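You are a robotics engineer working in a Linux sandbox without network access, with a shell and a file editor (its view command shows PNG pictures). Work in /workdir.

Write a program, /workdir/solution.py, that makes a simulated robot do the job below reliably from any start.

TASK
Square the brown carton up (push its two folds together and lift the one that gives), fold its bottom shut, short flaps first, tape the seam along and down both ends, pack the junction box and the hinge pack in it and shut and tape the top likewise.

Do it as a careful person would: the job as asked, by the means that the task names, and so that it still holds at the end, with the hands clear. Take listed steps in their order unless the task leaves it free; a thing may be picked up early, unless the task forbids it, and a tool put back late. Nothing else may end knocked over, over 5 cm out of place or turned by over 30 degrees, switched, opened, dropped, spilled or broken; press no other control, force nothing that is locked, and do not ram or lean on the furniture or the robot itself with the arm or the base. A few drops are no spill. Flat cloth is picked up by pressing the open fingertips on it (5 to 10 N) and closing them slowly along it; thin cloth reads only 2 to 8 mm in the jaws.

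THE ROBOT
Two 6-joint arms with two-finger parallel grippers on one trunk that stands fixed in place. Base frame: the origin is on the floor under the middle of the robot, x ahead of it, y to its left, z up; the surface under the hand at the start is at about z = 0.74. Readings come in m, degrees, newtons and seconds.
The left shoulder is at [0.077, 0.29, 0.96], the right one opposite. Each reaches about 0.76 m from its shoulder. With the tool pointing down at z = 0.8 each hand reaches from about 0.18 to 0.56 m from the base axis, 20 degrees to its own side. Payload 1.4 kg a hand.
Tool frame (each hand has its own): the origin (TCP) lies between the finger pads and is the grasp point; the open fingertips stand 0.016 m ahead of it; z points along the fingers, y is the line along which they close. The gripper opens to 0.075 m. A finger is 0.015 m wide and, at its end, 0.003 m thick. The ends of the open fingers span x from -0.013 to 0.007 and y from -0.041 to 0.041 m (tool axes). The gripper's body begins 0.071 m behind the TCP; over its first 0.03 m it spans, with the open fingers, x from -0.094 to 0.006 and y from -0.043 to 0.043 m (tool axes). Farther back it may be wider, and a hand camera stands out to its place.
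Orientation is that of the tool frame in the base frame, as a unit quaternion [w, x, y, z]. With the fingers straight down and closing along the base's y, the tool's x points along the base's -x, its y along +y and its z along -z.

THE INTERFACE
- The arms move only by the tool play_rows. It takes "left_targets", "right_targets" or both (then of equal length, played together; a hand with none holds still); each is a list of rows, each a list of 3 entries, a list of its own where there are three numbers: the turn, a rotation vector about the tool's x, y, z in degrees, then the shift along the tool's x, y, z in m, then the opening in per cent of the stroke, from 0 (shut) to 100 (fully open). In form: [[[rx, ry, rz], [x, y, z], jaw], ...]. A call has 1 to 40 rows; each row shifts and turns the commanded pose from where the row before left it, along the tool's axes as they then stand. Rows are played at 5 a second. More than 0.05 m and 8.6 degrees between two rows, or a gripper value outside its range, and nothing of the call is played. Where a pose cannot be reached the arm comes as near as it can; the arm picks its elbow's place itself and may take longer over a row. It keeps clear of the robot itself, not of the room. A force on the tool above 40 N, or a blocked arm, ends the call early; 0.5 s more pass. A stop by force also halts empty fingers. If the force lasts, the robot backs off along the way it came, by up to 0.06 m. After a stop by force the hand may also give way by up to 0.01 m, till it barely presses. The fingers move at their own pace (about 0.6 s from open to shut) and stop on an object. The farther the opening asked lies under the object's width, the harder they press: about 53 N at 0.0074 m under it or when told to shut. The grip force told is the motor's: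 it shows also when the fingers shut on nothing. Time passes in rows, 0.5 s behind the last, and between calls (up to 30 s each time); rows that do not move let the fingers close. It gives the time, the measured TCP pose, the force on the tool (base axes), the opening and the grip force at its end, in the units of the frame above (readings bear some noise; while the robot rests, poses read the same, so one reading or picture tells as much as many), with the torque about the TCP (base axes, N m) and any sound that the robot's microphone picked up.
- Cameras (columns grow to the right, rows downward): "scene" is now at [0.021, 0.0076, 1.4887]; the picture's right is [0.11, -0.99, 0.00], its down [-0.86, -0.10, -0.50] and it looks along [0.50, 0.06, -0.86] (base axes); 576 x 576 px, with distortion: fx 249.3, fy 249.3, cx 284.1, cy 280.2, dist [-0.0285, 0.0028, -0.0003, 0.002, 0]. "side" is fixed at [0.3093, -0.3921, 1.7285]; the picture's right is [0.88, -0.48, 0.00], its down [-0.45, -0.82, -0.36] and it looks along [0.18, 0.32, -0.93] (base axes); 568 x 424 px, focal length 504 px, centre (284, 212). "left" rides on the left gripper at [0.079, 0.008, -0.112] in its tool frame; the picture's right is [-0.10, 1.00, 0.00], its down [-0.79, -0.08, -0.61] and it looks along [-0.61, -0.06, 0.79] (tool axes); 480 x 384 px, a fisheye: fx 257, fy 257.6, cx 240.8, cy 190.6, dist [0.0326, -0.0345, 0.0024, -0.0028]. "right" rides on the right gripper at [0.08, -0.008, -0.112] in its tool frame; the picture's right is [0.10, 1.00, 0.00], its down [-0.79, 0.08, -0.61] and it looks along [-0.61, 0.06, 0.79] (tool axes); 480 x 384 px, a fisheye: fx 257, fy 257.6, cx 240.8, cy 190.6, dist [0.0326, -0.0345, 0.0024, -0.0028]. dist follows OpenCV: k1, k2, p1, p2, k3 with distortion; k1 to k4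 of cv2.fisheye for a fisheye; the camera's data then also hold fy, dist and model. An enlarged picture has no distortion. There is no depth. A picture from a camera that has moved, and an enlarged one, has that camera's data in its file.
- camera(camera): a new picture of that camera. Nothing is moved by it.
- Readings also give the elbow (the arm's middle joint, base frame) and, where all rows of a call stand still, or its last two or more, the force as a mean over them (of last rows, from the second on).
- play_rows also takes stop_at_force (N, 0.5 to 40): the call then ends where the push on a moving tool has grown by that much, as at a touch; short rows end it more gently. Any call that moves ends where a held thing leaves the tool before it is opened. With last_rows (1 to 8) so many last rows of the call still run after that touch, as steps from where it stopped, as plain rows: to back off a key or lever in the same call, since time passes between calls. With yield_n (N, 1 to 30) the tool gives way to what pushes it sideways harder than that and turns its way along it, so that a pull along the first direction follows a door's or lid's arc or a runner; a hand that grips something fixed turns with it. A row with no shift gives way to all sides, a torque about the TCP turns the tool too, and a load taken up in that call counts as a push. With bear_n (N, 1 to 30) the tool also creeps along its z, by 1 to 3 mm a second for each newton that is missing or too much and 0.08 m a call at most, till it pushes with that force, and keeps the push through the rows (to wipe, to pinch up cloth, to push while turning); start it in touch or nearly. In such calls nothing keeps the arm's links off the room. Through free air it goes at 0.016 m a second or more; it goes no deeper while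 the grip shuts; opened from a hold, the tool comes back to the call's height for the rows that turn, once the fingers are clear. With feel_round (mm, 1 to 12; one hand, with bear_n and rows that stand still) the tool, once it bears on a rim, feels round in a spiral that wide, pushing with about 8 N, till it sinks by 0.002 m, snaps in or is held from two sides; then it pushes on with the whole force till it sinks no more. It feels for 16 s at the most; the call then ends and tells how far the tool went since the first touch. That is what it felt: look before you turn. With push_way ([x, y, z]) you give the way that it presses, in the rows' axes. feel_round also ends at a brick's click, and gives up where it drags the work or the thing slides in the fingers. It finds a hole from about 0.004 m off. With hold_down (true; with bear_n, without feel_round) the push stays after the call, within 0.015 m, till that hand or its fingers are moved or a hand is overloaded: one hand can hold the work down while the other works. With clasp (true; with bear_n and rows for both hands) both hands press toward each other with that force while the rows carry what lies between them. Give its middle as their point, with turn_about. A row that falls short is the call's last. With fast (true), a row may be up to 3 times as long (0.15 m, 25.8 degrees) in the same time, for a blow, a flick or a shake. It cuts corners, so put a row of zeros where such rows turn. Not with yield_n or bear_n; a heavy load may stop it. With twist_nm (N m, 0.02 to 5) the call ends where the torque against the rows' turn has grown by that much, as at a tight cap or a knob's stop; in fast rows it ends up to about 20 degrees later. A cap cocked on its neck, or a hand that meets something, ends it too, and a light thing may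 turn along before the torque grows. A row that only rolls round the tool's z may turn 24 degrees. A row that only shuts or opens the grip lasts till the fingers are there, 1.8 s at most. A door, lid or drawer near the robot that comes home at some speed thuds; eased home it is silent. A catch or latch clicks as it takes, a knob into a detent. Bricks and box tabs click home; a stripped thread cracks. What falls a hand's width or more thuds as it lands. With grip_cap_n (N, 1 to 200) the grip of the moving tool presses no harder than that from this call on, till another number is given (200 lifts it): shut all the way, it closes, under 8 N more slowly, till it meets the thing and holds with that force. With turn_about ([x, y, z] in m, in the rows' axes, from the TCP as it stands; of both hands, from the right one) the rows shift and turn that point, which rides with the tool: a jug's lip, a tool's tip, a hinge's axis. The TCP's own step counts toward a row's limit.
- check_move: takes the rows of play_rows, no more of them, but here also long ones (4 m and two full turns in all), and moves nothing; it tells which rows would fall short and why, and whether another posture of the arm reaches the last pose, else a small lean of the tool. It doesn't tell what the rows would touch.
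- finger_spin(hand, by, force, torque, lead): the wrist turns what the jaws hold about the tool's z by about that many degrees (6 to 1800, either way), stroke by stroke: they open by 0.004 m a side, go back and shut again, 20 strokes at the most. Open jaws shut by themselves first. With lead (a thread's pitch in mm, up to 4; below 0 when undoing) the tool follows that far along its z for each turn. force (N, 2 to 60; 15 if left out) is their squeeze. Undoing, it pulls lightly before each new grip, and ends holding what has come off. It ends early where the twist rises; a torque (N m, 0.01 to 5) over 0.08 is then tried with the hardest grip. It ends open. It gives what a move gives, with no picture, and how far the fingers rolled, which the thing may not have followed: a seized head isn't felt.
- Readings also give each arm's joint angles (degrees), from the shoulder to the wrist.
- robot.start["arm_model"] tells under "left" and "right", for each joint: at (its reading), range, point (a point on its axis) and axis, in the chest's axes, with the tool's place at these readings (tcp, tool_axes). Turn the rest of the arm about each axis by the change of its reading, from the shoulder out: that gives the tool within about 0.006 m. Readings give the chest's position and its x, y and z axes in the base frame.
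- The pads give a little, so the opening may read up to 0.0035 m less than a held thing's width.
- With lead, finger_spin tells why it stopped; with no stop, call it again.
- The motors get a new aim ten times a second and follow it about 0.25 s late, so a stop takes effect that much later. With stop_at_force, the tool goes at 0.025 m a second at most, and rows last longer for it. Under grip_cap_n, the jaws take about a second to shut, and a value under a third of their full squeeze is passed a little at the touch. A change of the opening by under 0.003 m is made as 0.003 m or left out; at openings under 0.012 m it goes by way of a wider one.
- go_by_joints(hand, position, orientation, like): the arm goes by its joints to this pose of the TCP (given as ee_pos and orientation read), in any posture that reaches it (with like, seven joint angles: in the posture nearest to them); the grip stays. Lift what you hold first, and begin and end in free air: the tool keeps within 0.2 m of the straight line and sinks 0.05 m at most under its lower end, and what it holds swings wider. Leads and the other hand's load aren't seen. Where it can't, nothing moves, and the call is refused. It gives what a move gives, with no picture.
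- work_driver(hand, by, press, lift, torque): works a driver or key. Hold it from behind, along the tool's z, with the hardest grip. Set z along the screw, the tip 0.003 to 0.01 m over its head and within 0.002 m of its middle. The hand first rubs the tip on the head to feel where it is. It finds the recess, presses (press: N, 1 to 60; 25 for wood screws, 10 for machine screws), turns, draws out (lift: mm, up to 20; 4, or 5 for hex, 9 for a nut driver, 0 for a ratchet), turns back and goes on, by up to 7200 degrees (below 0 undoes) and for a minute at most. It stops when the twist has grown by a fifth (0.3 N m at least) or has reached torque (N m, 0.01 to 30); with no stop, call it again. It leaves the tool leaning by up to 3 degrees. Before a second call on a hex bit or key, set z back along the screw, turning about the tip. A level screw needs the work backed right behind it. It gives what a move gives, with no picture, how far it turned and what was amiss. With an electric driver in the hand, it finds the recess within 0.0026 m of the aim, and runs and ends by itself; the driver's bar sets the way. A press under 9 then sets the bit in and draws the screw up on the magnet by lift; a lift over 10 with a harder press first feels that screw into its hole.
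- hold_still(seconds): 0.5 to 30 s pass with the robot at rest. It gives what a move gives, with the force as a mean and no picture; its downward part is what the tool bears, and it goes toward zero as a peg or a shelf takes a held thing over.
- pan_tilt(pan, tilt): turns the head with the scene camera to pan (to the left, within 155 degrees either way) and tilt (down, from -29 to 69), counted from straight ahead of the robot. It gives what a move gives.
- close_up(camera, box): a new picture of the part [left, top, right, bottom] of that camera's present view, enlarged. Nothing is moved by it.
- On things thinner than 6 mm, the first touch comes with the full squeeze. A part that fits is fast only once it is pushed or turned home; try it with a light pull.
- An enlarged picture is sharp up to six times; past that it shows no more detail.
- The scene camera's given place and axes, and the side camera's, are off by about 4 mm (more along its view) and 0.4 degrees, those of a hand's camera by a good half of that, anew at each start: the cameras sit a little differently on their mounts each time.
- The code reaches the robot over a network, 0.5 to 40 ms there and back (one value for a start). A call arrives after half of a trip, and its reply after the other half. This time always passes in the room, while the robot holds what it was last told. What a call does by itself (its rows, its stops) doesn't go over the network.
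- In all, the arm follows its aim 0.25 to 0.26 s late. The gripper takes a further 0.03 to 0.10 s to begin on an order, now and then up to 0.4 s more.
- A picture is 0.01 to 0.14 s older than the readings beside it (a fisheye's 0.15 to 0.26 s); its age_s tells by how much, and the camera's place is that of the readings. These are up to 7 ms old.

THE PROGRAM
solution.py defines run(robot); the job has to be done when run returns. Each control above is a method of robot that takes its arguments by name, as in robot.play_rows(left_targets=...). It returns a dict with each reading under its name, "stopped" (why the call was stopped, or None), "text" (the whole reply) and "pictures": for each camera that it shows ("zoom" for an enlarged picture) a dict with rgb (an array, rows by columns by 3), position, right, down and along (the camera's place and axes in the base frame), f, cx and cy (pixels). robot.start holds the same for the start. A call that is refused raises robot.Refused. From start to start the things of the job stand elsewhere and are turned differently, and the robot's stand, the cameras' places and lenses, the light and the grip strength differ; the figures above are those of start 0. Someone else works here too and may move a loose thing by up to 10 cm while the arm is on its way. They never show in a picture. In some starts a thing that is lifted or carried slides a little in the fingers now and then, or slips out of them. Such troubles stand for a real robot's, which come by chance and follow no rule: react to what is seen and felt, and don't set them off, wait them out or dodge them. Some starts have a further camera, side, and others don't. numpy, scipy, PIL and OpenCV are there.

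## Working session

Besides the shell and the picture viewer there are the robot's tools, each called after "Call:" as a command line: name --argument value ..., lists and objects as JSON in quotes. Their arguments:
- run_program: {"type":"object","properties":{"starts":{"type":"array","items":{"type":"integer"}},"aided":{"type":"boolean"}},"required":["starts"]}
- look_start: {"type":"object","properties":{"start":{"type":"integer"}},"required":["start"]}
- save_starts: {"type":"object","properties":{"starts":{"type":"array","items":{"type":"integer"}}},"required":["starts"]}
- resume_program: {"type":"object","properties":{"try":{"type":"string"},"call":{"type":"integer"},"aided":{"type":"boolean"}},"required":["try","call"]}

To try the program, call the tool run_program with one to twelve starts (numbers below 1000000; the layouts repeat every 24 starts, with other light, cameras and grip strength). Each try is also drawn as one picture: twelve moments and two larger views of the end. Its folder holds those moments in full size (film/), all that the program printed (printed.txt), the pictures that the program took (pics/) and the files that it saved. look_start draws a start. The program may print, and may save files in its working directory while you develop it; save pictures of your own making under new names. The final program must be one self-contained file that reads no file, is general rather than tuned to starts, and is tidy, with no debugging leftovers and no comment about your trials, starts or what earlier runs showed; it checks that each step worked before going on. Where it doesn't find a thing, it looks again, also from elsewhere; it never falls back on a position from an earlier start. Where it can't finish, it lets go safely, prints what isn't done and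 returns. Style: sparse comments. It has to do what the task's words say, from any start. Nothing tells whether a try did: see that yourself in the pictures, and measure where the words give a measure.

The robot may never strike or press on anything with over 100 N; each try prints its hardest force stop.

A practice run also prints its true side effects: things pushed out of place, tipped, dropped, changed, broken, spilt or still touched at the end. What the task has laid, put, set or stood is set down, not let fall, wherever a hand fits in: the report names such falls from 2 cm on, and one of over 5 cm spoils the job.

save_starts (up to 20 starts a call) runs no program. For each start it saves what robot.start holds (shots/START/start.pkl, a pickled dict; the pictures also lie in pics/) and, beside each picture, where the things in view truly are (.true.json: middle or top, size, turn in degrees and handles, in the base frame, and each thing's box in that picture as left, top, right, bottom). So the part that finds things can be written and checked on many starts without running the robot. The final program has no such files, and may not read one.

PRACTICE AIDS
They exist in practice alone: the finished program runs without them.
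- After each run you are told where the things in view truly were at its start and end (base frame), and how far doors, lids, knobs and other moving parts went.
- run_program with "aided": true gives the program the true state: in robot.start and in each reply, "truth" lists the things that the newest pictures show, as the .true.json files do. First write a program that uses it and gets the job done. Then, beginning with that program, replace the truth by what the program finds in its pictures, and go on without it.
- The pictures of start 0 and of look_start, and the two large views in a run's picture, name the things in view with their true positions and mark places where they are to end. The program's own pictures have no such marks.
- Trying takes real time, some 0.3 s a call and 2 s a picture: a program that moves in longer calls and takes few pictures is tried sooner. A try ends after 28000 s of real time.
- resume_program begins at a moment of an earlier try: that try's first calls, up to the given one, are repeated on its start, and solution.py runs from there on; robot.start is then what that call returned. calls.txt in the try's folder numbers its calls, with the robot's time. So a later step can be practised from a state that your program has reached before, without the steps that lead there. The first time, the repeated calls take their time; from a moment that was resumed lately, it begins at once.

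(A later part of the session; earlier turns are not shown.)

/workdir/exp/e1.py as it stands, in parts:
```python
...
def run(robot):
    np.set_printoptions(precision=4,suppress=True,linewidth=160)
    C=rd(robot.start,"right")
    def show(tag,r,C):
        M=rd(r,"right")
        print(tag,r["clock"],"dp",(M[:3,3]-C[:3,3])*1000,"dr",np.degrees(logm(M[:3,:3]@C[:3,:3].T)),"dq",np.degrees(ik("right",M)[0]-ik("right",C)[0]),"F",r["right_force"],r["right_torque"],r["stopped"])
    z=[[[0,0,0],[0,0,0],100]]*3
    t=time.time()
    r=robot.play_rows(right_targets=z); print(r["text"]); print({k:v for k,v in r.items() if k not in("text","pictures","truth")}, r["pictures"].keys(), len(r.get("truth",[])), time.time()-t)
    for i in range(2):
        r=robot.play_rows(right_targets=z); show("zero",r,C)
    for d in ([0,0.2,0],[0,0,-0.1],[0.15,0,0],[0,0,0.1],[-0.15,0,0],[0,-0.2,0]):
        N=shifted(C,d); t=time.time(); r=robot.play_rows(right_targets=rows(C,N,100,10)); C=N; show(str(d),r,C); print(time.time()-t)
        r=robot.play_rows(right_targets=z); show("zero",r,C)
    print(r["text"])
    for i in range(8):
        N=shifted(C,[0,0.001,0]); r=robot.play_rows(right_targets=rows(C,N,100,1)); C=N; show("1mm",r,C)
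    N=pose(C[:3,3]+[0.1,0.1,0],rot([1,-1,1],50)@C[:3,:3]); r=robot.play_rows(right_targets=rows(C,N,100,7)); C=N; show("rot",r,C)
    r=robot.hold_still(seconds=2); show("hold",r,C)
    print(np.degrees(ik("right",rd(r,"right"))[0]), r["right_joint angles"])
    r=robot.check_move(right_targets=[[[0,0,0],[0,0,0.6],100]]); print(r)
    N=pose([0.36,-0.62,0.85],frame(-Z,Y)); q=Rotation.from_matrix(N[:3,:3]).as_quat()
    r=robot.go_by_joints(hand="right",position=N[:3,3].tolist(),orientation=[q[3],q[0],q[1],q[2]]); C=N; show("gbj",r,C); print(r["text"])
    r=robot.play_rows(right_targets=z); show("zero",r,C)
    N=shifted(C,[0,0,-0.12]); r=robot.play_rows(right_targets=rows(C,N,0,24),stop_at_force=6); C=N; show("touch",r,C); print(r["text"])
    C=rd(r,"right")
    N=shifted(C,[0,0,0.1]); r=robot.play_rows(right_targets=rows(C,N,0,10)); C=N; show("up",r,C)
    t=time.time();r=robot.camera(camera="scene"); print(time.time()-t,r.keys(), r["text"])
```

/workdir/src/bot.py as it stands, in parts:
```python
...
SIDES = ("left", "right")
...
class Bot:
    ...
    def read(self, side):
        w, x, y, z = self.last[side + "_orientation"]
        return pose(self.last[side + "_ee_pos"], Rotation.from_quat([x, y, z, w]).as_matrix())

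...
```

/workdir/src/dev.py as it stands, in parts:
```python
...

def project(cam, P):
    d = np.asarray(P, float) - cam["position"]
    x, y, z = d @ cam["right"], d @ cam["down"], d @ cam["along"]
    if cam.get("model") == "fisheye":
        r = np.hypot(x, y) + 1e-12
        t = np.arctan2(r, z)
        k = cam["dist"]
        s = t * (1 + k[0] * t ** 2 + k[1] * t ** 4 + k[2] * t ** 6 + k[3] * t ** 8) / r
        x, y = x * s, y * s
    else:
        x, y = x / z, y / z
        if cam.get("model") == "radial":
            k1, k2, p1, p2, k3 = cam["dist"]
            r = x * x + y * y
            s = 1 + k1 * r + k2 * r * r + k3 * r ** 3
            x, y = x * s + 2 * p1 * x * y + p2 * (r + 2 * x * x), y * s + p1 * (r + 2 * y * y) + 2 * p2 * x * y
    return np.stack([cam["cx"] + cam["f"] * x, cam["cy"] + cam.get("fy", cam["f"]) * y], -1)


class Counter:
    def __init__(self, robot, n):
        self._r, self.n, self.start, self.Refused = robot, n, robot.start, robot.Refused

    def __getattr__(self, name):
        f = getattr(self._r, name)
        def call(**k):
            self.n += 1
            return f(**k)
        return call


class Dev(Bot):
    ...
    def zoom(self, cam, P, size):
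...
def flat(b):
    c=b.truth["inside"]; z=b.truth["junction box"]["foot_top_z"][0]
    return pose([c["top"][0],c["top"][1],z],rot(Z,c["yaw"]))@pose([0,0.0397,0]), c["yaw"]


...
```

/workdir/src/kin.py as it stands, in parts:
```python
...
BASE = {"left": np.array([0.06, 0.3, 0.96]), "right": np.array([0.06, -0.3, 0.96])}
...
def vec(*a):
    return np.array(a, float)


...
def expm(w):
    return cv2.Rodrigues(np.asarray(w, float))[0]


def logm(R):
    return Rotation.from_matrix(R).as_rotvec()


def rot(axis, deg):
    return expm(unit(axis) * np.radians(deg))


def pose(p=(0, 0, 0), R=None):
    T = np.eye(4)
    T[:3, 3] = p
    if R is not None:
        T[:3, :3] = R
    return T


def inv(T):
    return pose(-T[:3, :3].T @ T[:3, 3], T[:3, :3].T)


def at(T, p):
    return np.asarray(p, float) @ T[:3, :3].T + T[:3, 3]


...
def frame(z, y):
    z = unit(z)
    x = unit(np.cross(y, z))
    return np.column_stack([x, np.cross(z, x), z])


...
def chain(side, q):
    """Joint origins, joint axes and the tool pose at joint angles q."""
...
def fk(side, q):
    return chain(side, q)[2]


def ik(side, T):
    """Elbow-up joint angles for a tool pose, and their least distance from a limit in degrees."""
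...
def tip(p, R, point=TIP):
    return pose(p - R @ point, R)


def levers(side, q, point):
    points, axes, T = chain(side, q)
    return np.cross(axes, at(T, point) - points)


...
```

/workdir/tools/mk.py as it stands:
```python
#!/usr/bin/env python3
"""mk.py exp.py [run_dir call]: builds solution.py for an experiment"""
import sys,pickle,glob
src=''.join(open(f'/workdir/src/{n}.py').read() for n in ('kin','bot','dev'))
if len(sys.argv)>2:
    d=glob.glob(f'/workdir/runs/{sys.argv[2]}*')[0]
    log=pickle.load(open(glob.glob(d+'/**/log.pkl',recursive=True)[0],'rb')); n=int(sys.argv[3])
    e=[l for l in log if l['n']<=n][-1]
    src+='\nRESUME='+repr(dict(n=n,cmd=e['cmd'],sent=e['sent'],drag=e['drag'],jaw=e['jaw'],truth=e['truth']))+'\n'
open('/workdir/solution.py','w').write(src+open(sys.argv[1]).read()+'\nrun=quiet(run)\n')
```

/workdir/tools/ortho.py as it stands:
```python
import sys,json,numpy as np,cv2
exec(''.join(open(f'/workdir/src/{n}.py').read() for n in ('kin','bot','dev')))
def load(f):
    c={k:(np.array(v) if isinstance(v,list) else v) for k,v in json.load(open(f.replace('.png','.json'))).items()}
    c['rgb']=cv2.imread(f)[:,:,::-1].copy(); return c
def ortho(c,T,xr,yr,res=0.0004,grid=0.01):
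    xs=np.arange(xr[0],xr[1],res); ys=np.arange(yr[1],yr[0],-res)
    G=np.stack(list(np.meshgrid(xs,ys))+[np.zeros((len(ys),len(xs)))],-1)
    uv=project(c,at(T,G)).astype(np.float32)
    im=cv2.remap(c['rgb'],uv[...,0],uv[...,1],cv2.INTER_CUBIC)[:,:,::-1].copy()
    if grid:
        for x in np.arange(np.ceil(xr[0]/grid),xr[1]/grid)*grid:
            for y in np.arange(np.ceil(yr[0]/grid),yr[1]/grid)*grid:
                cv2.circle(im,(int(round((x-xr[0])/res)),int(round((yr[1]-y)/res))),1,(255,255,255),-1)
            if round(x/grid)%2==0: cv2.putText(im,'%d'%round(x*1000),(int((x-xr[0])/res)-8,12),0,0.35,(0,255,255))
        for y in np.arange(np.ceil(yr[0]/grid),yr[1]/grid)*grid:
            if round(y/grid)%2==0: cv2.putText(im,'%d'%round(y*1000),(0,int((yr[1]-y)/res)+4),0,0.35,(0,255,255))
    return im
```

View /workdir/v/a.png

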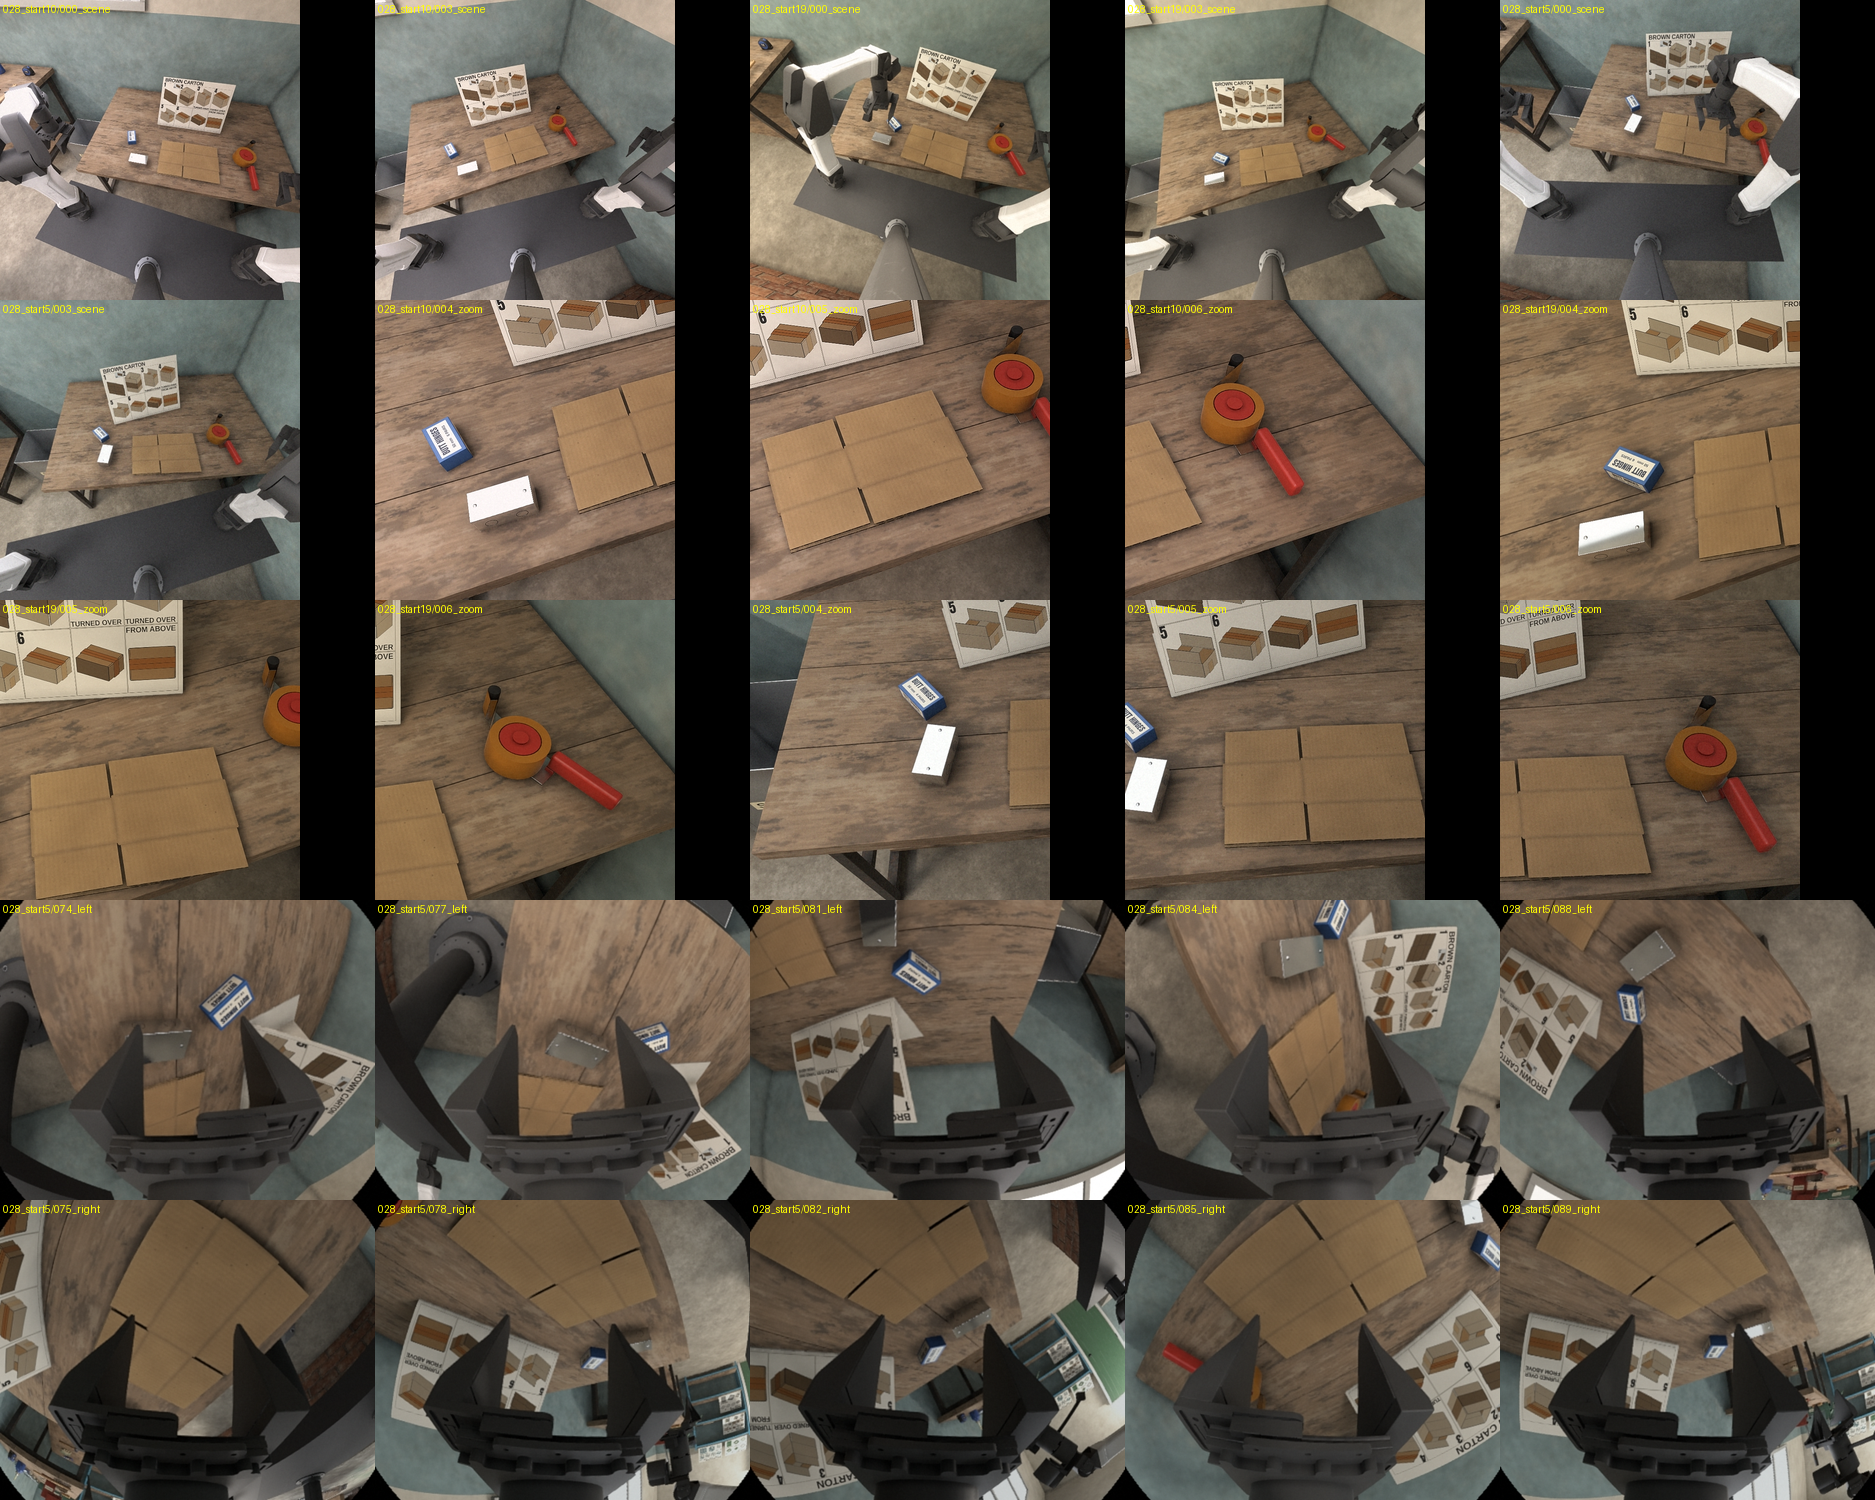

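```bash
cd /workdir && cat > src/eye.py <<'E'


def view(cam):
    return pose(cam["position"], frame(cam["along"], cam["down"]))


def placed(cam, T):
    return dict(cam, position=T[:3, 3], right=T[:3, 0], down=T[:3, 1], along=T[:3, 2])


def project(cam, P):
    x, y, z = np.moveaxis(at(inv(view(cam)), P), -1, 0)
    if cam.get("model") == "fisheye":
        r = np.hypot(x, y) + 1e-12
        t = np.minimum(np.arctan2(r, z), 1.3)
        s = t * np.polyval([*cam["dist"][::-1], 1], t * t) / r
        x, y = x * s, y * s
    else:
        x, y = x / z, y / z
        if "dist" in cam:
            k1, k2, p1, p2, k3 = cam["dist"]
            r = x * x + y * y
            s = np.polyval([k3, k2, k1, 1], r)
            x, y = x * s + 2 * p1 * x * y + p2 * (r + 2 * x * x), y * s + p1 * (r + 2 * y * y) + 2 * p2 * x * y
    return np.stack([cam["cx"] + cam["f"] * x, cam["cy"] + cam.get("fy", cam["f"]) * y], -1) - 0.5


def sample(cam, P, image=None):
    """The picture's colours at a grid of points, and where it shows them."""
    uv = project(cam, P).astype(np.float32)
    image = cam["rgb"] if image is None else image
    h, w = image.shape[:2]
    seen = (uv[..., 0] > 1) & (uv[..., 0] < w - 2) & (uv[..., 1] > 1) & (uv[..., 1] < h - 2)
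    if cam.get("model") == "fisheye":
        seen &= np.hypot(uv[..., 0] - cam["cx"], uv[..., 1] - cam["cy"]) < cam["f"]
    return cv2.remap(image, uv[..., 0], uv[..., 1], cv2.INTER_LINEAR, borderMode=cv2.BORDER_REPLICATE), seen


CELL = 0.00125
CORNER = vec(0.1, -0.85)


def grid(z):
    x, y = np.meshgrid(CORNER[0] + CELL * np.arange(680), CORNER[1] + CELL * np.arange(1120), indexing="ij")
    return np.stack([x, y, np.full_like(x, z)], -1)


def mosaic(cams, z):
    G = grid(z)
    top = np.zeros(G.shape, np.uint8)
    for cam in cams:
        image, seen = sample(cam, G)
        top[seen] = image[seen]
    return top


def grain(rgb):
    g = np.log(rgb.astype(np.float32).sum(-1) + 20)
    return np.clip(cv2.GaussianBlur(g, (0, 0), 1.2) - cv2.GaussianBlur(g, (0, 0), 5), -0.08, 0.08)


def nudged(T, d):
    return pose(T[:3, 3] + d[:3], expm(d[3:6]) @ T[:3, :3])


def locate(cam, top, z, usable, reaches=(44, 8, 3)):
    """Matches a hand picture to the table's grain: the camera as it truly stands, table points and their pixels."""
    G, ref, half = grid(z), grain(top), 16
    for reach in reaches:
        image, seen = sample(cam, G)
        ray = G - cam["position"]
        seen &= np.linalg.norm(ray, axis=-1) < 2.2 * abs(ray[0, 0, 2])
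        good = cv2.erode((seen & usable).astype(np.uint8), np.ones((2 * half, 2 * half), np.uint8))
        mine, m = grain(image), half + reach
        a, b = [], []
        for i in range(m, G.shape[0] - m, 14):
            for j in range(m, G.shape[1] - m, 14):
                if not good[i, j]:
                    continue
                score = cv2.matchTemplate(ref[i - m:i + m + 1, j - m:j + m + 1], mine[i - half:i + half + 1, j - half:j + half + 1], cv2.TM_CCOEFF_NORMED)
                p, q = np.unravel_index(score.argmax(), score.shape)
                if score[p, q] > (0.55 if reach > 10 else 0.75) and 0 < p < 2 * reach and 0 < q < 2 * reach:
                    peak = [(s[2] - s[0]) / (4 * s[1] - 2 * s[0] - 2 * s[2] + 1e-9) for s in (score[p - 1:p + 2, q], score[p, q - 1:q + 2])]
                    a.append(G[i, j])
                    b.append(G[i, j] + CELL * vec(p - reach + peak[0], q - reach + peak[1], 0))
        if len(a) < 15:
            return None
        a, b = np.array(a), np.array(b)
        keep = cv2.findHomography(a[:, :2] * 1000, b[:, :2] * 1000, cv2.RANSAC, 3 if reach > 10 else 1.2)[1].ravel() > 0
        if keep.sum() < 15:
            return None
        points, pixels, V = b[keep], project(cam, a[keep]), view(cam)
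        fit = least_squares(lambda d: np.r_[(project(placed(cam, nudged(V, d)), points) - pixels).ravel(), d[:3] * 50, d[3:] * 10], np.zeros(6), loss="soft_l1")
        cam = placed(cam, nudged(V, fit.x))
    return cam, points, pixels
E
python3 - <<'E'
s=open('/workdir/src/dev.py').read()
a=s.index('def project'); b=s.index('class Counter')
open('/workdir/src/dev.py','w').write(s[:a]+s[b:])
for f in ('tools/mk.py','tools/ortho.py'):
    s=open('/workdir/'+f).read().replace("('kin','bot','dev')","('kin','eye','bot','dev')"); open('/workdir/'+f,'w').write(s)
E
cat > /tmp/loc.py <<'E'
exec(open('/workdir/tools/ortho.py').read())
import glob
out={}
for run in ('028_start10','028_start19','028_start5'):
    d='runs/'+run; log=pickle.load(open(d+'/log.pkl','rb')); tr=log[-1]['truth']; z=tr['junction box']['foot_top_z'][0]
    cams=[load(f) for f in [d+'/pics/003_scene.png']+sorted(glob.glob(d+'/pics/*zoom.png'))]
    top=mosaic(cams,z)
    class B: truth=tr
    C=flat(B)[0]; L=at(inv(C),grid(z)); usable=~((abs(L[...,0]-0.07)<0.18)&(abs(L[...,1])<0.13))
    out[run]=dict(scene=view(cams[1]),z=z,truth=tr)
    for s in SIDES:
        c0=None; out[run][s]=[]
        for f in sorted(glob.glob(d+f'/pics/*_{s}.png'))[1:]:
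            c=load(f); t=time.time()
            def rd(l):
                w,x,y,zz=l['r'][s+'_orientation']; return pose(l['r'][s+'_ee_pos'],Rotation.from_quat([x,y,zz,w]).as_matrix())
            l=min(log,key=lambda l:np.linalg.norm(at(rd(l),[0.08,0,-0.112])-c['position'])+np.linalg.norm(rd(l)[:3,:3]@vec(-.61,0,.79)-c['along'])*0.1)
            r=locate(c,top,z,usable)
            if r is None: print(f,'fail'); continue
            M=inv(rd(l))@view(c); T=view(r[0])@inv(M)
            q=ik(s,rd(l))[0]; dq=ik(s,T)[0]-q
            c.pop('rgb')
            out[run][s].append(dict(q=q,dq=dq,M=M,cam=c,points=r[1],pixels=r[2],T=T,R=rd(l),drag=np.array(l['drag'][s])))
            if run.endswith('10'): print(s[0],len(r[1]),'%.2f'%np.std(project(r[0],r[1])-r[2]),np.degrees(q).round().astype(int),np.degrees(dq).round(1),((T[:3,3]-rd(l)[:3,3])*1000).round().astype(int),'%.1fs'%(time.time()-t))
pickle.dump(out,open('/tmp/loc.pkl','wb'))
E
python3 /tmp/loc.py
```

```text
l 220 0.25 [-5 30 -4 64 17 29] [-0.3 -0.4 -0.3 -0.1 -1.8 -0.2] [3 3 3] 0.7s
l 265 0.17 [-18  -7  30  41   4 -85] [-0.9 -0.9  0.5 -0.4 -2.1  0.6] [-1  1  1] 0.9s
l 292 0.26 [ -9  19   8  49  31 -68] [-0.7 -1.   0.8 -1.  -2.2 -0.2] [ 0  0 -1] 1.1s
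l 309 0.23 [-12  15   2  50  17 -42] [-0.4 -1.1  1.3 -1.3 -1.6 -0.6] [0 1 0] 1.0s
l 121 0.23 [-13  12  11  49  45   5] [-0.1 -0.6  0.2 -0.1 -2.   0.3] [ 1  3 -1] 0.5s
l 410 0.23 [-16  19  -8  77   8   7] [-0.3 -0.8  0.2 -0.6 -1.8 -0.1] [2 3 3] 1.1s
l 187 0.17 [-11   2  27  20   9  57] [-0.2 -0.7 -0.2  0.4 -1.5  0.3] [0 3 6] 0.5s
l 294 0.29 [-27  32 -15  60  -6   8] [-0.4 -0.6  0.7 -1.5 -1.5  1. ] [4 0 2] 0.7s
l 209 0.21 [-15  14   3  44   9  57] [-0.4 -0.4 -0.4  0.2 -1.8  0.2] [1 2 5] 0.7s
l 307 0.23 [-10  11   7  51  10  32] [-0.4 -0.4 -0.2 -0.1 -1.8  0.9] [2 3 4] 0.7s
l 369 0.25 [  5  37 -24  71  32 -52] [-0.6 -1.   0.7 -1.1 -1.9  0.8] [0 0 0] 1.0s
l 135 0.20 [-7 15 13 51 27 73] [ 0.2 -0.1 -0.6  0.3 -1.6 -0.3] [3 6 2] 0.5s
l 114 0.24 [ -8  13  24  48  21 -74] [-0.5 -1.   0.6 -0.8 -1.8  0.7] [0 2 0] 0.9s
l 211 0.25 [-22  43 -29  76   1  33] [-0.3 -0.  -0.9 -0.3 -1.7 -1. ] [5 0 4] 0.7s
l 282 0.33 [ 4  8 18 59 28  3] [-0.4 -0.7  0.1 -0.3 -1.6  0.2] [0 2 1] 0.7s
l 145 0.20 [-23   8  24  47  11  61] [-0.  -0.3 -0.5  0.2 -1.5 -0.5] [3 3 4] 0.5s
l 140 0.22 [-27  11  22  44   8  34] [-0.1 -0.7  0.1 -0.1 -1.9  0.2] [3 4 3] 0.6s
l 188 0.26 [-22  22   7  61   0  72] [-0.3  0.  -1.   0.1 -1.6 -0.5] [6 0 5] 0.7s
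l 75 0.19 [-13  45 -23  62  41  34] [-0.4  0.  -0.8  0.1 -2.3  0.4] [ 3  2 -1] 0.4s
l 164 0.22 [-21  21  15  29  -4  73] [-0.1 -0.3 -0.7  0.5 -1.7  0.3] [3 3 7] 0.6s
l 211 0.22 [-13  27  -7  68   3  66] [-0.3 -0.1 -1.1  0.2 -1.8  0.1] [5 2 6] 0.8s
l 387 0.19 [-18  32 -27  64  -4  -7] [-0.4 -1.3  1.4 -1.3 -1.6  1.2] [0 2 4] 0.8s
l 66 0.25 [-56  -3  60 -13 -32  68] [-0.3 -0.7  0.4  0.3 -1.8  0.5] [-1  5  4] 0.5s
l 332 0.18 [-12   6  10  59   4 -51] [-1.  -1.2  0.7 -1.4 -2.4  0.5] [2 1 2] 0.9s
r 269 0.22 [-5 19  7 59 -6 -7] [ 0.3 -2.6  2.4 -2.6  1.3  0.5] [ 0 -2  3] 0.7s
r 168 0.24 [   3   27  -10   66   -4 -101] [ 0.7 -3.3  3.7 -3.8  1.8  2.6] [-1  0  8] 0.9s
r 89 0.15 [ 16 -26  53  29   5 -69] [ 2.5 -3.2  1.3  1.1  2.9  1. ] [-9  1  5] 0.6s
r 174 0.18 [ -2   6  11  71 -10 -76] [ 0.7 -2.8  1.6 -4.1  2.2  1.4] [ 9 -3  7] 0.8s
r 139 0.22 [ -5  10  21  46 -44  19] [-0.  -2.6  2.1 -1.8  1.7 -1.4] [-3 -4  0] 0.5s
r 223 0.17 [ 14   6  27  21   7 -84] [ 1.  -2.6  2.1 -1.9  1.8  2.1] [-5  1  9] 0.8s
r 381 0.24 [  9  23 -12  59  -3  22] [ 0.8 -2.7  2.8 -3.2  2.  -0.5] [1 0 6] 0.8s
r 108 0.17 [-16  11  20  57 -36 -23] [-0.2 -2.4  1.8 -1.9  1.4  0.2] [-1 -4  1] 0.5s
r 210 0.19 [ 14  32 -10  54   1 -54] [ 0.7 -2.4  2.5 -2.6  1.1  1.9] [-1  3  7] 0.6s
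r 129 0.17 [ 14   1  28  45  -5 -20] [ 1.  -2.6  1.7 -1.4  2.6  0.1] [-1 -3  5] 0.6s
r 186 0.23 [-5 28  1 54 -9 42] [ 0.2 -2.3  2.4 -2.7  1.3  0.5] [ 1 -2  3] 0.7s
r 170 0.16 [  7  44 -32  77  -7 -55] [ 0.4 -2.9  3.6 -3.6  1.6  1.1] [ 2 -1  6] 0.7s
r 170 0.24 [  1   5  20  45 -11 -96] [ 0.8 -2.8  2.  -2.1  1.7  1.1] [-1  0  9] 0.7s
r 121 0.21 [ -7  14  21  42 -16 -22] [ 0.3 -2.7  2.3 -2.4  1.3  0.4] [ 0 -2  5] 0.5s
r 131 0.20 [ 20  -2  20  65  -5 -81] [ 1.4 -2.4  0.9 -1.6  1.7  2.6] [0 2 8] 0.8s
r 33 0.14 [ 15 -11  44  37 -15 -85] [ 1.3 -3.2  1.  -0.7  2.3  1.4] [ 0 -1 10] 0.5s
r 197 0.18 [ -6   5  22  51 -31  61] [ 0.  -2.6  2.3 -2.5  1.3 -1.2] [-3 -3  0] 1.1s
r 171 0.18 [ -9  14  13  66 -17  57] [ 0.1 -2.2  1.8 -2.3  1.1  0.3] [ 1 -3  1] 1.3s
r 164 0.24 [-10  15  19  60 -23  44] [-0.  -2.3  2.  -2.4  1.2  0.1] [ 0 -3  0] 1.0s
r 167 0.18 [  6  21   8  57   0 -97] [ 0.7 -2.9  2.8 -3.1  1.4  2.7] [-1  0  7] 0.7s
r 127 0.16 [ -2   5  17  53 -18 -34] [ 0.5 -2.7  1.7 -1.8  2.  -0.3] [ 0 -3  6] 0.6s
r 80 0.15 [ -2  36 -17  76 -35 -39] [-0.  -2.7  3.  -3.5  1.6  0.7] [ 2 -4  1] 0.5s
r 183 0.25 [ 9 17  1 69  0 64] [ 0.4 -2.1  1.7 -2.1  1.4  0.8] [ 2 -1  4] 1.0s
r 117 0.19 [  4   1  23  47 -19 -20] [ 0.8 -2.8  1.8 -1.9  1.9  1. ] [-1 -1  5] 0.5s
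```

```bash
cd /workdir && cat > /tmp/ba.py <<'E'
exec(open('/workdir/tools/ortho.py').read())
D=pickle.load(open('/tmp/loc.pkl','rb'))
def grav(s,q):
    P,A,T=chain(s,q); tau=np.zeros(6)
    for m,c,n in ((1.3,(P[1]+P[2])/2,2),(0.9,(P[2]+P[3])/2,3),(0.45,(P[3]+P[4])/2,4),(0.4,P[4],5),(0.8,at(T,[-0.03,0,-0.10]),6)):
        tau[:n]-=np.cross(A,c-P)[:n,2]*m*9.81
    return tau
def small(w): return expm(w)
for run,d in D.items():
  for flexon,use in ((0,None),(1,None),(1,6)):
    V=d['scene']
    obs={s:[dict(o,g=grav(s,o['q']),points=o['points'][::max(1,len(o['points'])//40)],pixels=o['pixels'][::max(1,len(o['points'])//40)]) for o in d[s]] for s in SIDES}
    def world(x,pts):
        r=(pts-V[:3,3])@expm(x[3:6]).T; c=V[:3,3]+x[:3]
        return c+r*((d['z']+x[6]-c[2])/r[:,2])[:,None]
    def tool(x,k,s,o):
        a=x[7+12*k:]; return fk(s,o['q']+a[:6]+flexon*(x[31:37]*o['g']+x[37:43]*o['drag']+x[43:49]*np.tanh(o['g']/0.05))), nudged(o['M'],a[6:12])
    sig=np.r_[[.004]*3,[.007]*3,.01,([.04]*6+[.002]*3+[.004]*3)*2,[.01]*18]
    def res(x):
        r=[x/sig]
        for k,s in enumerate(SIDES):
            for o in obs[s][:use]:
                T,M=tool(x,k,s,o); r.append((project(placed(o['cam'],T@M),world(x,o['points']))-o['pixels']).ravel()/3)
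        return np.concatenate(r)
    f=least_squares(res,np.zeros(49),x_scale=sig); x=f.x
    print(run,flexon,use,'px %.2f'%(3*f.fun[49:].std()),'scene',(x[:3]*1000).round(1),np.degrees(x[3:6]).round(2),'dz %.1f'%(x[6]*1000))
    if flexon and not use: print('   flex',np.degrees(x[31:37]).round(2),'drag',np.degrees(x[37:43]).round(2),'lash',np.degrees(x[43:49]).round(2))
    for k,s in enumerate(SIDES):
        E=[]
        for o in obs[s]:
            T,M=tool(x,k,s,o); g=least_squares(lambda e:(project(placed(o['cam'],nudged(T,e)@M),world(x,o['points']))-o['pixels']).ravel(),np.zeros(6)); E.append(g.x)
        E=np.array(E); a=x[7+12*k:]
        print('   ',s[0],np.degrees(a[:6]).round(1),(a[6:9]*1000).round(1),np.degrees(a[9:12]).round(1),'| rms mm',(np.sqrt((E[:,:3]**2).mean(0))*1000).round(1),'deg',np.degrees(np.sqrt((E[:,3:]**2).mean(0))).round(2))
E
python3 /tmp/ba.py
```

```text
028_start10 0 None px 2.02 scene [ 6.8  1.  -2.5] [-0.05  0.75  0.74] dz -5.8
    l [-0.  -0.1  2.  -2.1 -1.7 -0.1] [ 2.9 -0.1 -5.3] [ 0.1 -0.3  0. ] | rms mm [1.6 1.5 1.5] deg [0.28 0.4  0.59]
    r [ 0.8 -0.3  3.1 -5.   0.6  0.3] [ -0.9   4.5 -10.6] [ 0.9  0.2 -0.1] | rms mm [3.  2.2 1.2] deg [0.56 0.79 0.71]
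028_start10 1 None px 1.69 scene [10.4  0.6 -1.5] [-0.02  0.98  0.68] dz -3.5
   flex [ 0.    0.11 -0.13  1.05  0.31  0.03] drag [-0.12 -0.06 -0.05 -0.13 -0.15 -0.38] lash [ 0.   -0.2   0.36 -0.15  0.08  0.33]
    l [-0.3 -1.3  2.1 -1.5 -1.7 -0.2] [ 3.7  1.  -0.4] [ 0.1 -0.5 -0. ] | rms mm [1.  1.8 1. ] deg [0.36 0.33 0.34]
    r [ 1.  -1.8  3.6 -4.5  0.6  0.4] [-1.1  2.5 -5.9] [ 0.6  0.1 -0. ] | rms mm [2.4 1.8 0.8] deg [0.53 0.52 0.47]
028_start10 1 6 px 1.76 scene [ 0.6 -2.5  8.3] [0.43 0.49 0.43] dz 1.2
    l [ 0.8 -1.6 -7.2  1.6 -2.2  0.3] [ 4.6 -3.4  3. ] [0.5 0.6 0.1] | rms mm [5.8 3.9 4. ] deg [0.82 1.34 1.1 ]
    r [ 0.4 -3.  -3.2 -4.5 -0.   0.6] [ 1.4  1.7 -4.3] [ 0.5  0.2 -0. ] | rms mm [5.8 3.8 2.9] deg [1.09 1.42 0.53]
028_start19 0 None px 1.39 scene [-7.3 -4.3 -4.1] [-0.18  0.24 -0.01] dz 1.3
    l [-0.4 -0.5  2.2  0.4 -0.4 -5.1] [ 2.2 -0.7 -7.8] [ 0.2 -0.5 -0. ] | rms mm [1.8 2.3 1.5] deg [0.43 0.49 0.63]
    r [-0.1  0.3  1.5  1.4 -0.6  0.8] [-1.   6.5 -6. ] [ 0.7  0.3 -0.2] | rms mm [2.2 1.6 2. ] deg [0.32 0.62 0.41]
028_start19 1 None px 1.15 scene [-5.7 -4.3  0.3] [-0.16  0.29 -0.18] dz 8.3
   flex [-0.    0.11 -0.39  1.05  0.23  0.11] drag [-0.09 -0.06 -0.05 -0.12 -0.08 -0.3 ] lash [ 0.   -0.23  0.38 -0.07  0.02  0.09]
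    l [-0.7 -2.1  3.1  1.6 -0.4 -5.2] [ 1.5  0.2 -4. ] [ 0.3 -0.4 -0.1] | rms mm [1.5 2.  0.6] deg [0.42 0.34 0.43]
    r [-0.2 -1.6  2.9  2.4 -0.6  0.8] [-1.4  4.8 -2.8] [ 0.5  0.2 -0.1] | rms mm [1.8 1.  1.1] deg [0.21 0.34 0.28]
028_start19 1 6 px 0.97 scene [-7.3 -6.7  0.2] [ 0.06  0.13 -0.12] dz 6.7
    l [ 0.  -1.7 -3.   2.6 -1.1 -4.9] [ 1.  -3.5 -0.3] [0.4 0.2 0.1] | rms mm [3.3 3.4 2.6] deg [0.89 0.68 0.79]
    r [ 0.2 -1.  -2.2  1.5 -0.4  0.9] [-0.8  2.3 -2.3] [ 0.2 -0.1 -0.1] | rms mm [3.3 1.2 2.4] deg [0.31 0.78 0.3 ]
028_start5 0 None px 1.90 scene [15.7 -4.  -0.5] [-0.09  0.72 -0.59] dz -3.3
    l [-0.6  0.   2.1 -5.3  1.5 -2. ] [ 0.8 -2.6 -6.5] [ 0.1 -0.5  0.1] | rms mm [2.  2.1 1.5] deg [0.36 0.52 0.87]
    r [-0.7 -0.6  3.  -4.   0.  -4. ] [-3.6  8.8 -6. ] [ 0.9  0.1 -0.3] | rms mm [3.3 2.  1.6] deg [0.45 0.68 0.52]
028_start5 1 None px 1.55 scene [14.6 -4.5  4. ] [-0.05  0.55 -0.81] dz 3.1
   flex [-0.    0.08 -0.51  1.28  0.11  0.08] drag [-0.08 -0.04 -0.04 -0.15 -0.1  -0.5 ] lash [-0.   -0.18  0.44 -0.17  0.03  0.12]
    l [-0.9 -0.9  2.7 -3.5  1.4 -2.1] [ 1.8 -1.8 -2. ] [ 0.1 -0.6  0. ] | rms mm [1.3 1.8 0.7] deg [0.34 0.33 0.57]
    r [-0.9 -2.   4.3 -2.4 -0.  -4.2] [-4.1  6.6 -2.6] [ 0.6  0.1 -0.2] | rms mm [2.6 1.3 1.4] deg [0.38 0.49 0.37]
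028_start5 1 6 px 1.17 scene [ 5.8 -4.1  5.2] [ 0.06  0.16 -0.41] dz -2.5
    l [ 0.5 -0.7 -4.5 -2.8  0.4 -1. ] [ 3.2 -3.7  1.6] [0.6 0.3 0.1] | rms mm [4.2 5.6 4.3] deg [1.11 1.06 0.85]
    r [-0.5 -0.9 -2.7 -3.7  0.  -4.6] [-2.2  1.5 -3.9] [ 0.4 -0.  -0.1] | rms mm [4.1 2.2 4.4] deg [0.52 0.97 0.6 ]
```

```bash
cd /workdir && cat > /tmp/ba2.py <<'E'
src=open('/tmp/ba.py').read(); exec(src[:src.index('for run,d in')])
log=pickle.load(open('runs/028_start10/log.pkl','rb'))
for l in log[5:8]:
    s='right';w,x,y,zz=l['r'][s+'_orientation']; T=pose(l['r'][s+'_ee_pos'],Rotation.from_quat([x,y,zz,w]).as_matrix()); print(np.degrees(ik(s,T)[0]).round(1),l['r'][s+'_joint angles'])
for run,d in D.items():
    V=d['scene']
    obs={s:[dict(o,g=grav(s,o['q']),points=o['points'][::max(1,len(o['points'])//25)],pixels=o['pixels'][::max(1,len(o['points'])//25)]) for o in d[s]] for s in SIDES}
    base=dict(sc=[.004]*3+[.007]*3,dz=[.01],flex=[.01]*6,drag=[.01]*6,lash=[.01]*6,leftq=[.04]*6,rightq=[.04]*6,leftm=[.002]*3+[.004]*3,rightm=[.002]*3+[.004]*3)
    for name,extra in (('intr',dict(leftk=[.02,.02,5,5,.02],rightk=[.02,.02,5,5,.02])),('scenef',dict(sf=[.02,.02,.02])),('gain',dict(leftg=[.02]*6,rightg=[.02]*6)),('base',dict(leftb=[.005]*3+[.02]*3,rightb=[.005]*3+[.02]*3))):
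        spec={**base,**extra}; sig=np.concatenate(list(spec.values())); ix=np.cumsum([0]+[len(v) for v in spec.values()])
        un=lambda x:{k:x[ix[i]:ix[i+1]] for i,k in enumerate(spec)}
        O=np.zeros(6)
        def res(x):
            p=un(x); r=[x/sig]; R=expm(p['sc'][3:]); c=V[:3,3]+p['sc'][:3]; sf=p.get('sf',O)
            for s in SIDES:
                k=p.get(s+'k',O)
                for o in obs[s]:
                    ray=at(inv(V),o['points']); ray=ray/ray[:,2:]; ray[:,:2]*=1+sf[:2]+sf[2]*(ray[:,:2]**2).sum(1,keepdims=True); ray=ray@(R@V[:3,:3]).T
                    W=c+ray*((d['z']+p['dz']-c[2])/ray[:,2])[:,None]
                    T=fk(s,o['q']*(1+p.get(s+'g',O))+p[s+'q']+p['flex']*o['g']+p['drag']*o['drag']+p['lash']*np.tanh(o['g']/0.05))
                    if s+'b' in p: T=nudged(pose(BASE[s]),p[s+'b'])@pose(-BASE[s])@T
                    cam=o['cam']; cam=dict(cam,f=cam['f']*(1+k[0]),fy=cam['fy']*(1+k[1]),cx=cam['cx']+k[2],cy=cam['cy']+k[3],dist=cam['dist']+[k[4],0,0,0])
                    r.append((project(placed(cam,T@nudged(o['M'],p[s+'m'])),W)-o['pixels']).ravel()/3)
            return np.concatenate(r)
        f=least_squares(res,np.zeros(len(sig)),x_scale=sig,max_nfev=6); p=un(f.x)
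        print(run,name,'px %.2f'%(3*f.fun[len(sig):].std()),*[p[k].round(3) for k in extra])
E
python3 /tmp/ba2.py
```

```text
[ -2.2   6.2  11.3  71.  -10.3 -76.3] [-2.2, 6.2, 0.0, 101.3, 71.0, 79.7, -76.4]
[ -5.1  10.1  21.3  46.  -44.   19.1] [-5.1, 10.2, 0.0, 111.2, 46.1, 46.0, 19.0]
[ 13.6   5.6  27.2  21.1   6.7 -84. ] [13.5, 5.6, 0.0, 117.1, 21.1, 96.6, -84.1]
028_start10 intr px 1.74 [-0.002  0.002  0.25  -1.005 -0.004] [-0.006 -0.001  2.862 -1.613 -0.001]
028_start10 scenef px 1.75 [-0.012 -0.016  0.005]
028_start10 gain px 1.66 [-0.007  0.036  0.015  0.013 -0.003 -0.004] [-0.005  0.035  0.003 -0.022 -0.007 -0.006]
028_start10 base px 1.72 [-0.002  0.001 -0.001 -0.001 -0.021 -0.003] [-0.008 -0.003  0.005 -0.008 -0.017  0.002]
028_start19 intr px 1.15 [-0.003 -0.001  1.423 -2.367 -0.004] [-0.003 -0.001  1.965 -0.137 -0.   ]
028_start19 scenef px 1.15 [-0.     0.002  0.01 ]
028_start19 gain px 1.06 [-0.01   0.034  0.001  0.005 -0.005 -0.005] [-0.02   0.01  -0.013 -0.016 -0.002 -0.002]
028_start19 base px 1.12 [-0.     0.006 -0.003 -0.003 -0.022 -0.003] [ 0.003 -0.003  0.    -0.003 -0.005  0.   ]
028_start5 intr px 1.54 [-0.     0.002 -0.143 -1.656 -0.01 ] [-0.002  0.001  1.275 -1.182 -0.005]
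028_start5 scenef px 1.55 [-0.01  -0.018  0.002]
028_start5 gain px 1.43 [-0.002  0.046  0.019  0.014 -0.004 -0.008] [-0.014  0.027  0.004 -0.015 -0.004 -0.004]
028_start5 base px 1.50 [-0.009  0.003 -0.003  0.002 -0.018 -0.001] [-0.003  0.     0.    -0.013 -0.019 -0.001]
```

```bash
cd /workdir && cat > /tmp/ba3.py <<'E'
src=open('/tmp/ba.py').read(); exec(src[:src.index('for run,d in')])
# pose-level bundle: each picture -> camera pose in the map + information matrix
for d in D.values():
    for s in SIDES:
        for o in d[s]:
            V=o['T']@o['M']; f=least_squares(lambda e:(project(placed(o['cam'],nudged(V,e)),o['points'])-o['pixels']).ravel(),np.zeros(6))
            cov=np.linalg.inv(f.jac.T@f.jac)*0.6**2+np.diag([.001]*3+[.006]*3)**2
            o['V']=V; o['W']=np.linalg.inv(np.linalg.cholesky(cov)); o['g']=levers(s,o['q'],vec(-0.03,0,-0.1))[:,2]
def diff(A,B): return np.r_[A[:3,3]-B[:3,3],logm(A[:3,:3]@B[:3,:3].T)]
sig=np.r_[[.007,.007,.008],[.003,.003,.007],0.01,([.015,.02,.03,.05,.04,.05]+[.002]*3+[.004]*3)*2]
def tool(x,sh,k,s,o):
    a=x[7+12*k:]; return fk(s,o['q']+a[:6]+sh[:6]*o['g']+sh[6:12]*o['drag']+sh[12:18]*np.tanh(o['g']/0.005)), nudged(o['M'],a[6:12])
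def world(x,d,V):
    c=vec(0.45,-0.05,d['z']); W=nudged(pose(c),x[:6])@pose((V[:3,3]-c)*(1+x[6]),V[:3,:3]); return W
def res(x,sh,d,use=slice(None)):
    r=[x/sig]
    for k,s in enumerate(SIDES):
        for o in d[s][use]:
            T,M=tool(x,sh,k,s,o); r.append(o['W']@diff(T@M,world(x,d,o['V'])))
    return np.concatenate(r)
ss=np.r_[[.2]*6,[.005]*6,[.005]*6]
f=least_squares(lambda x:np.concatenate([x[:18]/ss]+[res(x[18+31*i:49+31*i],x[:18],d) for i,d in enumerate(D.values())]),np.zeros(18+93),x_scale=np.r_[ss,sig,sig,sig],max_nfev=5)
sh=f.x[:18]; print(np.degrees(sh).reshape(3,6).round(2),f.fun.std())
for i,d in enumerate(D.values()):
    xf=f.x[18+31*i:49+31*i]; print((xf[:3]*1000).round(1),np.degrees(xf[3:6]).round(2),xf[6].round(3))
    for k in (0,1): a=xf[7+12*k:]; print('   ',np.degrees(a[:6]).round(1),(a[6:9]*1000).round(1),np.degrees(a[9:12]).round(1))
    for use in (slice(None),slice(0,6),slice(6,12),slice(12,16)):
        x=least_squares(res,np.zeros(31),x_scale=sig,args=(sh,d,use)).x; out=[]
        for k,s in enumerate(SIDES):
            E=np.array([diff(tool(x,sh,k,s,o)[0],world(x,d,o['V'])@inv(tool(xf,sh,k,s,o)[1])) for o in d[s]]); r=np.sqrt((E**2).mean(0)); out+=[(r[:3]*1000).round(1),np.degrees(r[3:]).round(1)]
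        print('      ',*out)
E
python3 /tmp/ba3.py
```

```text
[[ 0.   -0.75  0.52 -7.26 -2.16  1.86]
 [-0.16 -0.07 -0.05 -0.19 -0.17 -0.49]
 [ 0.    0.09 -0.1   0.05 -0.06  0.01]] 0.9388006087738012
[ 3.6  4.  -3.9] [-0.16  0.44  0.8 ] 0.001
    [ 0.2 -0.1  0.3 -1.  -1.8  0. ] [ 1.3  1.3 -0.8] [ 0.2 -0.  -0. ]
    [ 1.1 -0.3  0.7 -3.2  1.5  0.4] [-1.   0.1 -4.4] [0.1 0.2 0. ]
       [0.8 1.  0.9] [0.2 0.2 0.4] [1.9 0.9 1.4] [0.4 0.5 0.5]
       [1.6 1.9 1.5] [0.3 0.3 0.5] [2.  1.1 1.5] [0.4 0.5 0.5]
       [0.9 1.8 2.2] [0.3 0.3 0.4] [2.2 1.4 2.5] [0.4 0.7 0.5]
       [1.2 1.  1.9] [0.5 0.3 0.5] [2.  1.  4.9] [0.4 0.6 0.5]
[ -9.9 -10.6   3.1] [-0.21  0.19 -0.3 ] -0.009
    [-0.2 -0.7  0.9  1.2  0.1 -4.6] [-1.  -0.7 -2.8] [ 0.1 -0.  -0. ]
    [-0.5 -0.1  0.4  2.3 -0.3  0.5] [-0.4  3.7 -0.2] [ 0.3  0.1 -0.1]
       [1.  1.  0.8] [0.3 0.3 0.4] [1.3 0.7 0.9] [0.2 0.3 0.3]
       [1.1 1.7 1.1] [0.3 0.3 0.4] [1.3 0.7 0.9] [0.2 0.3 0.3]
       [1.  1.5 1.7] [0.3 0.3 0.4] [1.3 0.9 1.8] [0.2 0.3 0.3]
       [1.  0.9 1.3] [0.3 0.3 0.5] [1.3 1.6 2.8] [0.2 0.4 0.3]
[ 11.9 -10.4  -4.1] [-0.26  0.32 -0.55] 0.001
    [-0.1 -0.3  0.7 -4.2  1.6 -1.7] [-1.  -1.5  1. ] [ 0.1 -0.2  0. ]
    [-0.5  0.2  0.4 -2.7  0.6 -4.3] [-2.4  3.8 -1.2] [ 0.1  0.  -0.1]
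       [1. 1. 1.] [0.3 0.3 0.6] [1.4 0.7 1. ] [0.3 0.4 0.4]
       [1.1 2.1 1.7] [0.3 0.4 0.6] [1.5 0.9 1.7] [0.4 0.4 0.4]
       [1.  1.2 1.2] [0.3 0.4 0.6] [1.4 1.  2.7] [0.3 0.4 0.4]
       [1.5 1.3 1.3] [0.4 0.4 0.7] [1.7 2.3 2.6] [0.4 0.5 0.4]
```

```bash
cd /workdir && cat > /tmp/tp.py <<'E'
exec(open('/workdir/src/kin.py').read())
np.set_printoptions(precision=3,suppress=True,linewidth=200)
GROL=vec(0.2345,-0.0335,0)
def GR(h,a): 
    x=vec(np.cos(np.radians(a)),0,-np.sin(np.radians(a))); y=vec(-x[2],0,x[0])
    return rot(Z,h)@np.column_stack([x,y,np.cross(x,y)])
def H(beta): R=rot(Y,-beta)@np.array([[0, 0, -1], [0, 1, 0], [1, 0, 0.0]]); return pose(R@[0.003,0,0],R)
def path(c,h,top):
    d=-rot(Z,h)@X
    return [tip(c+d*s+Z*(top+dz),GR(h,a),GROL) for s,dz,a in ((-.116,-.05,86),(-.116,0,86),(-.104,.012,70),(-.05,.012,50),(.104,.012,30),(.116,-.05,30),(.116,-.05,58))]
if __name__=='__main__':
  res=[]
  for y in (-0.2,-0.15,-0.1,-0.05,0):
    for h in range(0,130,15):
        best=(-99,)
        for beta in range(-90,91,15):
            m=[min(ik('right',G@inv(H(beta)))[1] for top in (0.166,0.095) for G in path(vec(x,y,0.75),h,top)) for x in (0.42,0.48,0.54)]
            best=max(best,(round(min(m)),beta))
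        print('%3d/%-3d'%best,end=' ')
    print(y)
E
python3 /tmp/tp.py
```

```text
-83/75  Traceback (most recent call last):
  File "/tmp/tp.py", line 19, in <module>
    print('%3d/%-3d'%best,end=' ')
          ~~~~~~~~~~^~~~~
TypeError: not enough arguments for format string
```

```bash
cd /workdir && sed -i 's/best=(-99,)/best=(-999,0)/' /tmp/tp.py && python3 /tmp/tp.py && cat > /tmp/tp2.py <<'E'
exec(open('/tmp/tp.py').read().split("if __name__")[0])
print(H(30)[:3,:3].T@Z)
for h,y,beta in ((60,-0.05,-15),(75,-0.05,-45),(90,-0.05,-45),(75,-0.05,45)):
  for x in (0.42,0.54):
    print(h,y,beta,x,[round(ik('right',G@inv(H(beta)))[1]) for top in (0.166,0.095) for G in path(vec(x,y,0.75),h,top)])
E
python3 /tmp/tp2.py
```

```text
-83/75  -107/90  -79/-75 -38/-75  -8/-75  17/-75  23/-75  19/-90   8/-90 -0.2
-73/75  -106/60  -98/-75 -59/-75 -23/-75   4/-75  26/-75  22/-75  18/-90 -0.15
-71/75  -104/60  -115/-60 -77/-75 -39/-75 -11/-75  13/-75  28/-75  24/-90 -0.1
-71/60  -101/75  -129/60  -99/-75 -58/-75 -28/-75  -2/-75  20/-75  21/-90 -0.05
-51/75  -98/75  -133/60  -121/-75 -78/-75 -40/-90  -8/-90   6/-90  19/-90 0
[ 0.866  0.    -0.5  ]
60 -0.05 -15 0.42 [-69, -85, -34, 30, 12, 21, 21, -49, -63, -8, 46, 27, 27, 36]
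60 -0.05 -15 0.54 [-108, -122, -70, 11, 33, 31, 25, -90, -102, -47, 36, 33, 31, 41]
75 -0.05 -45 0.42 [-32, -48, -2, 52, 30, 28, 50, -11, -25, 25, 54, 30, 23, 41]
75 -0.05 -45 0.54 [-61, -76, -31, 39, 41, 40, 57, -42, -55, -7, 64, 41, 40, 61]
90 -0.05 -45 0.42 [-13, -30, 8, 53, 25, 23, 49, 9, -6, 35, 60, 25, 23, 54]
90 -0.05 -45 0.54 [-41, -57, -23, 26, 30, 29, 35, -21, -35, 1, 50, 30, 29, 58]
75 -0.05 45 0.42 [-102, -113, -83, -49, -66, -53, -54, -89, -98, -66, -43, -50, -40, -43]
75 -0.05 45 0.54 [-151, -161, -132, -90, -61, -56, -66, -140, -148, -118, -76, -54, -49, -54]
```

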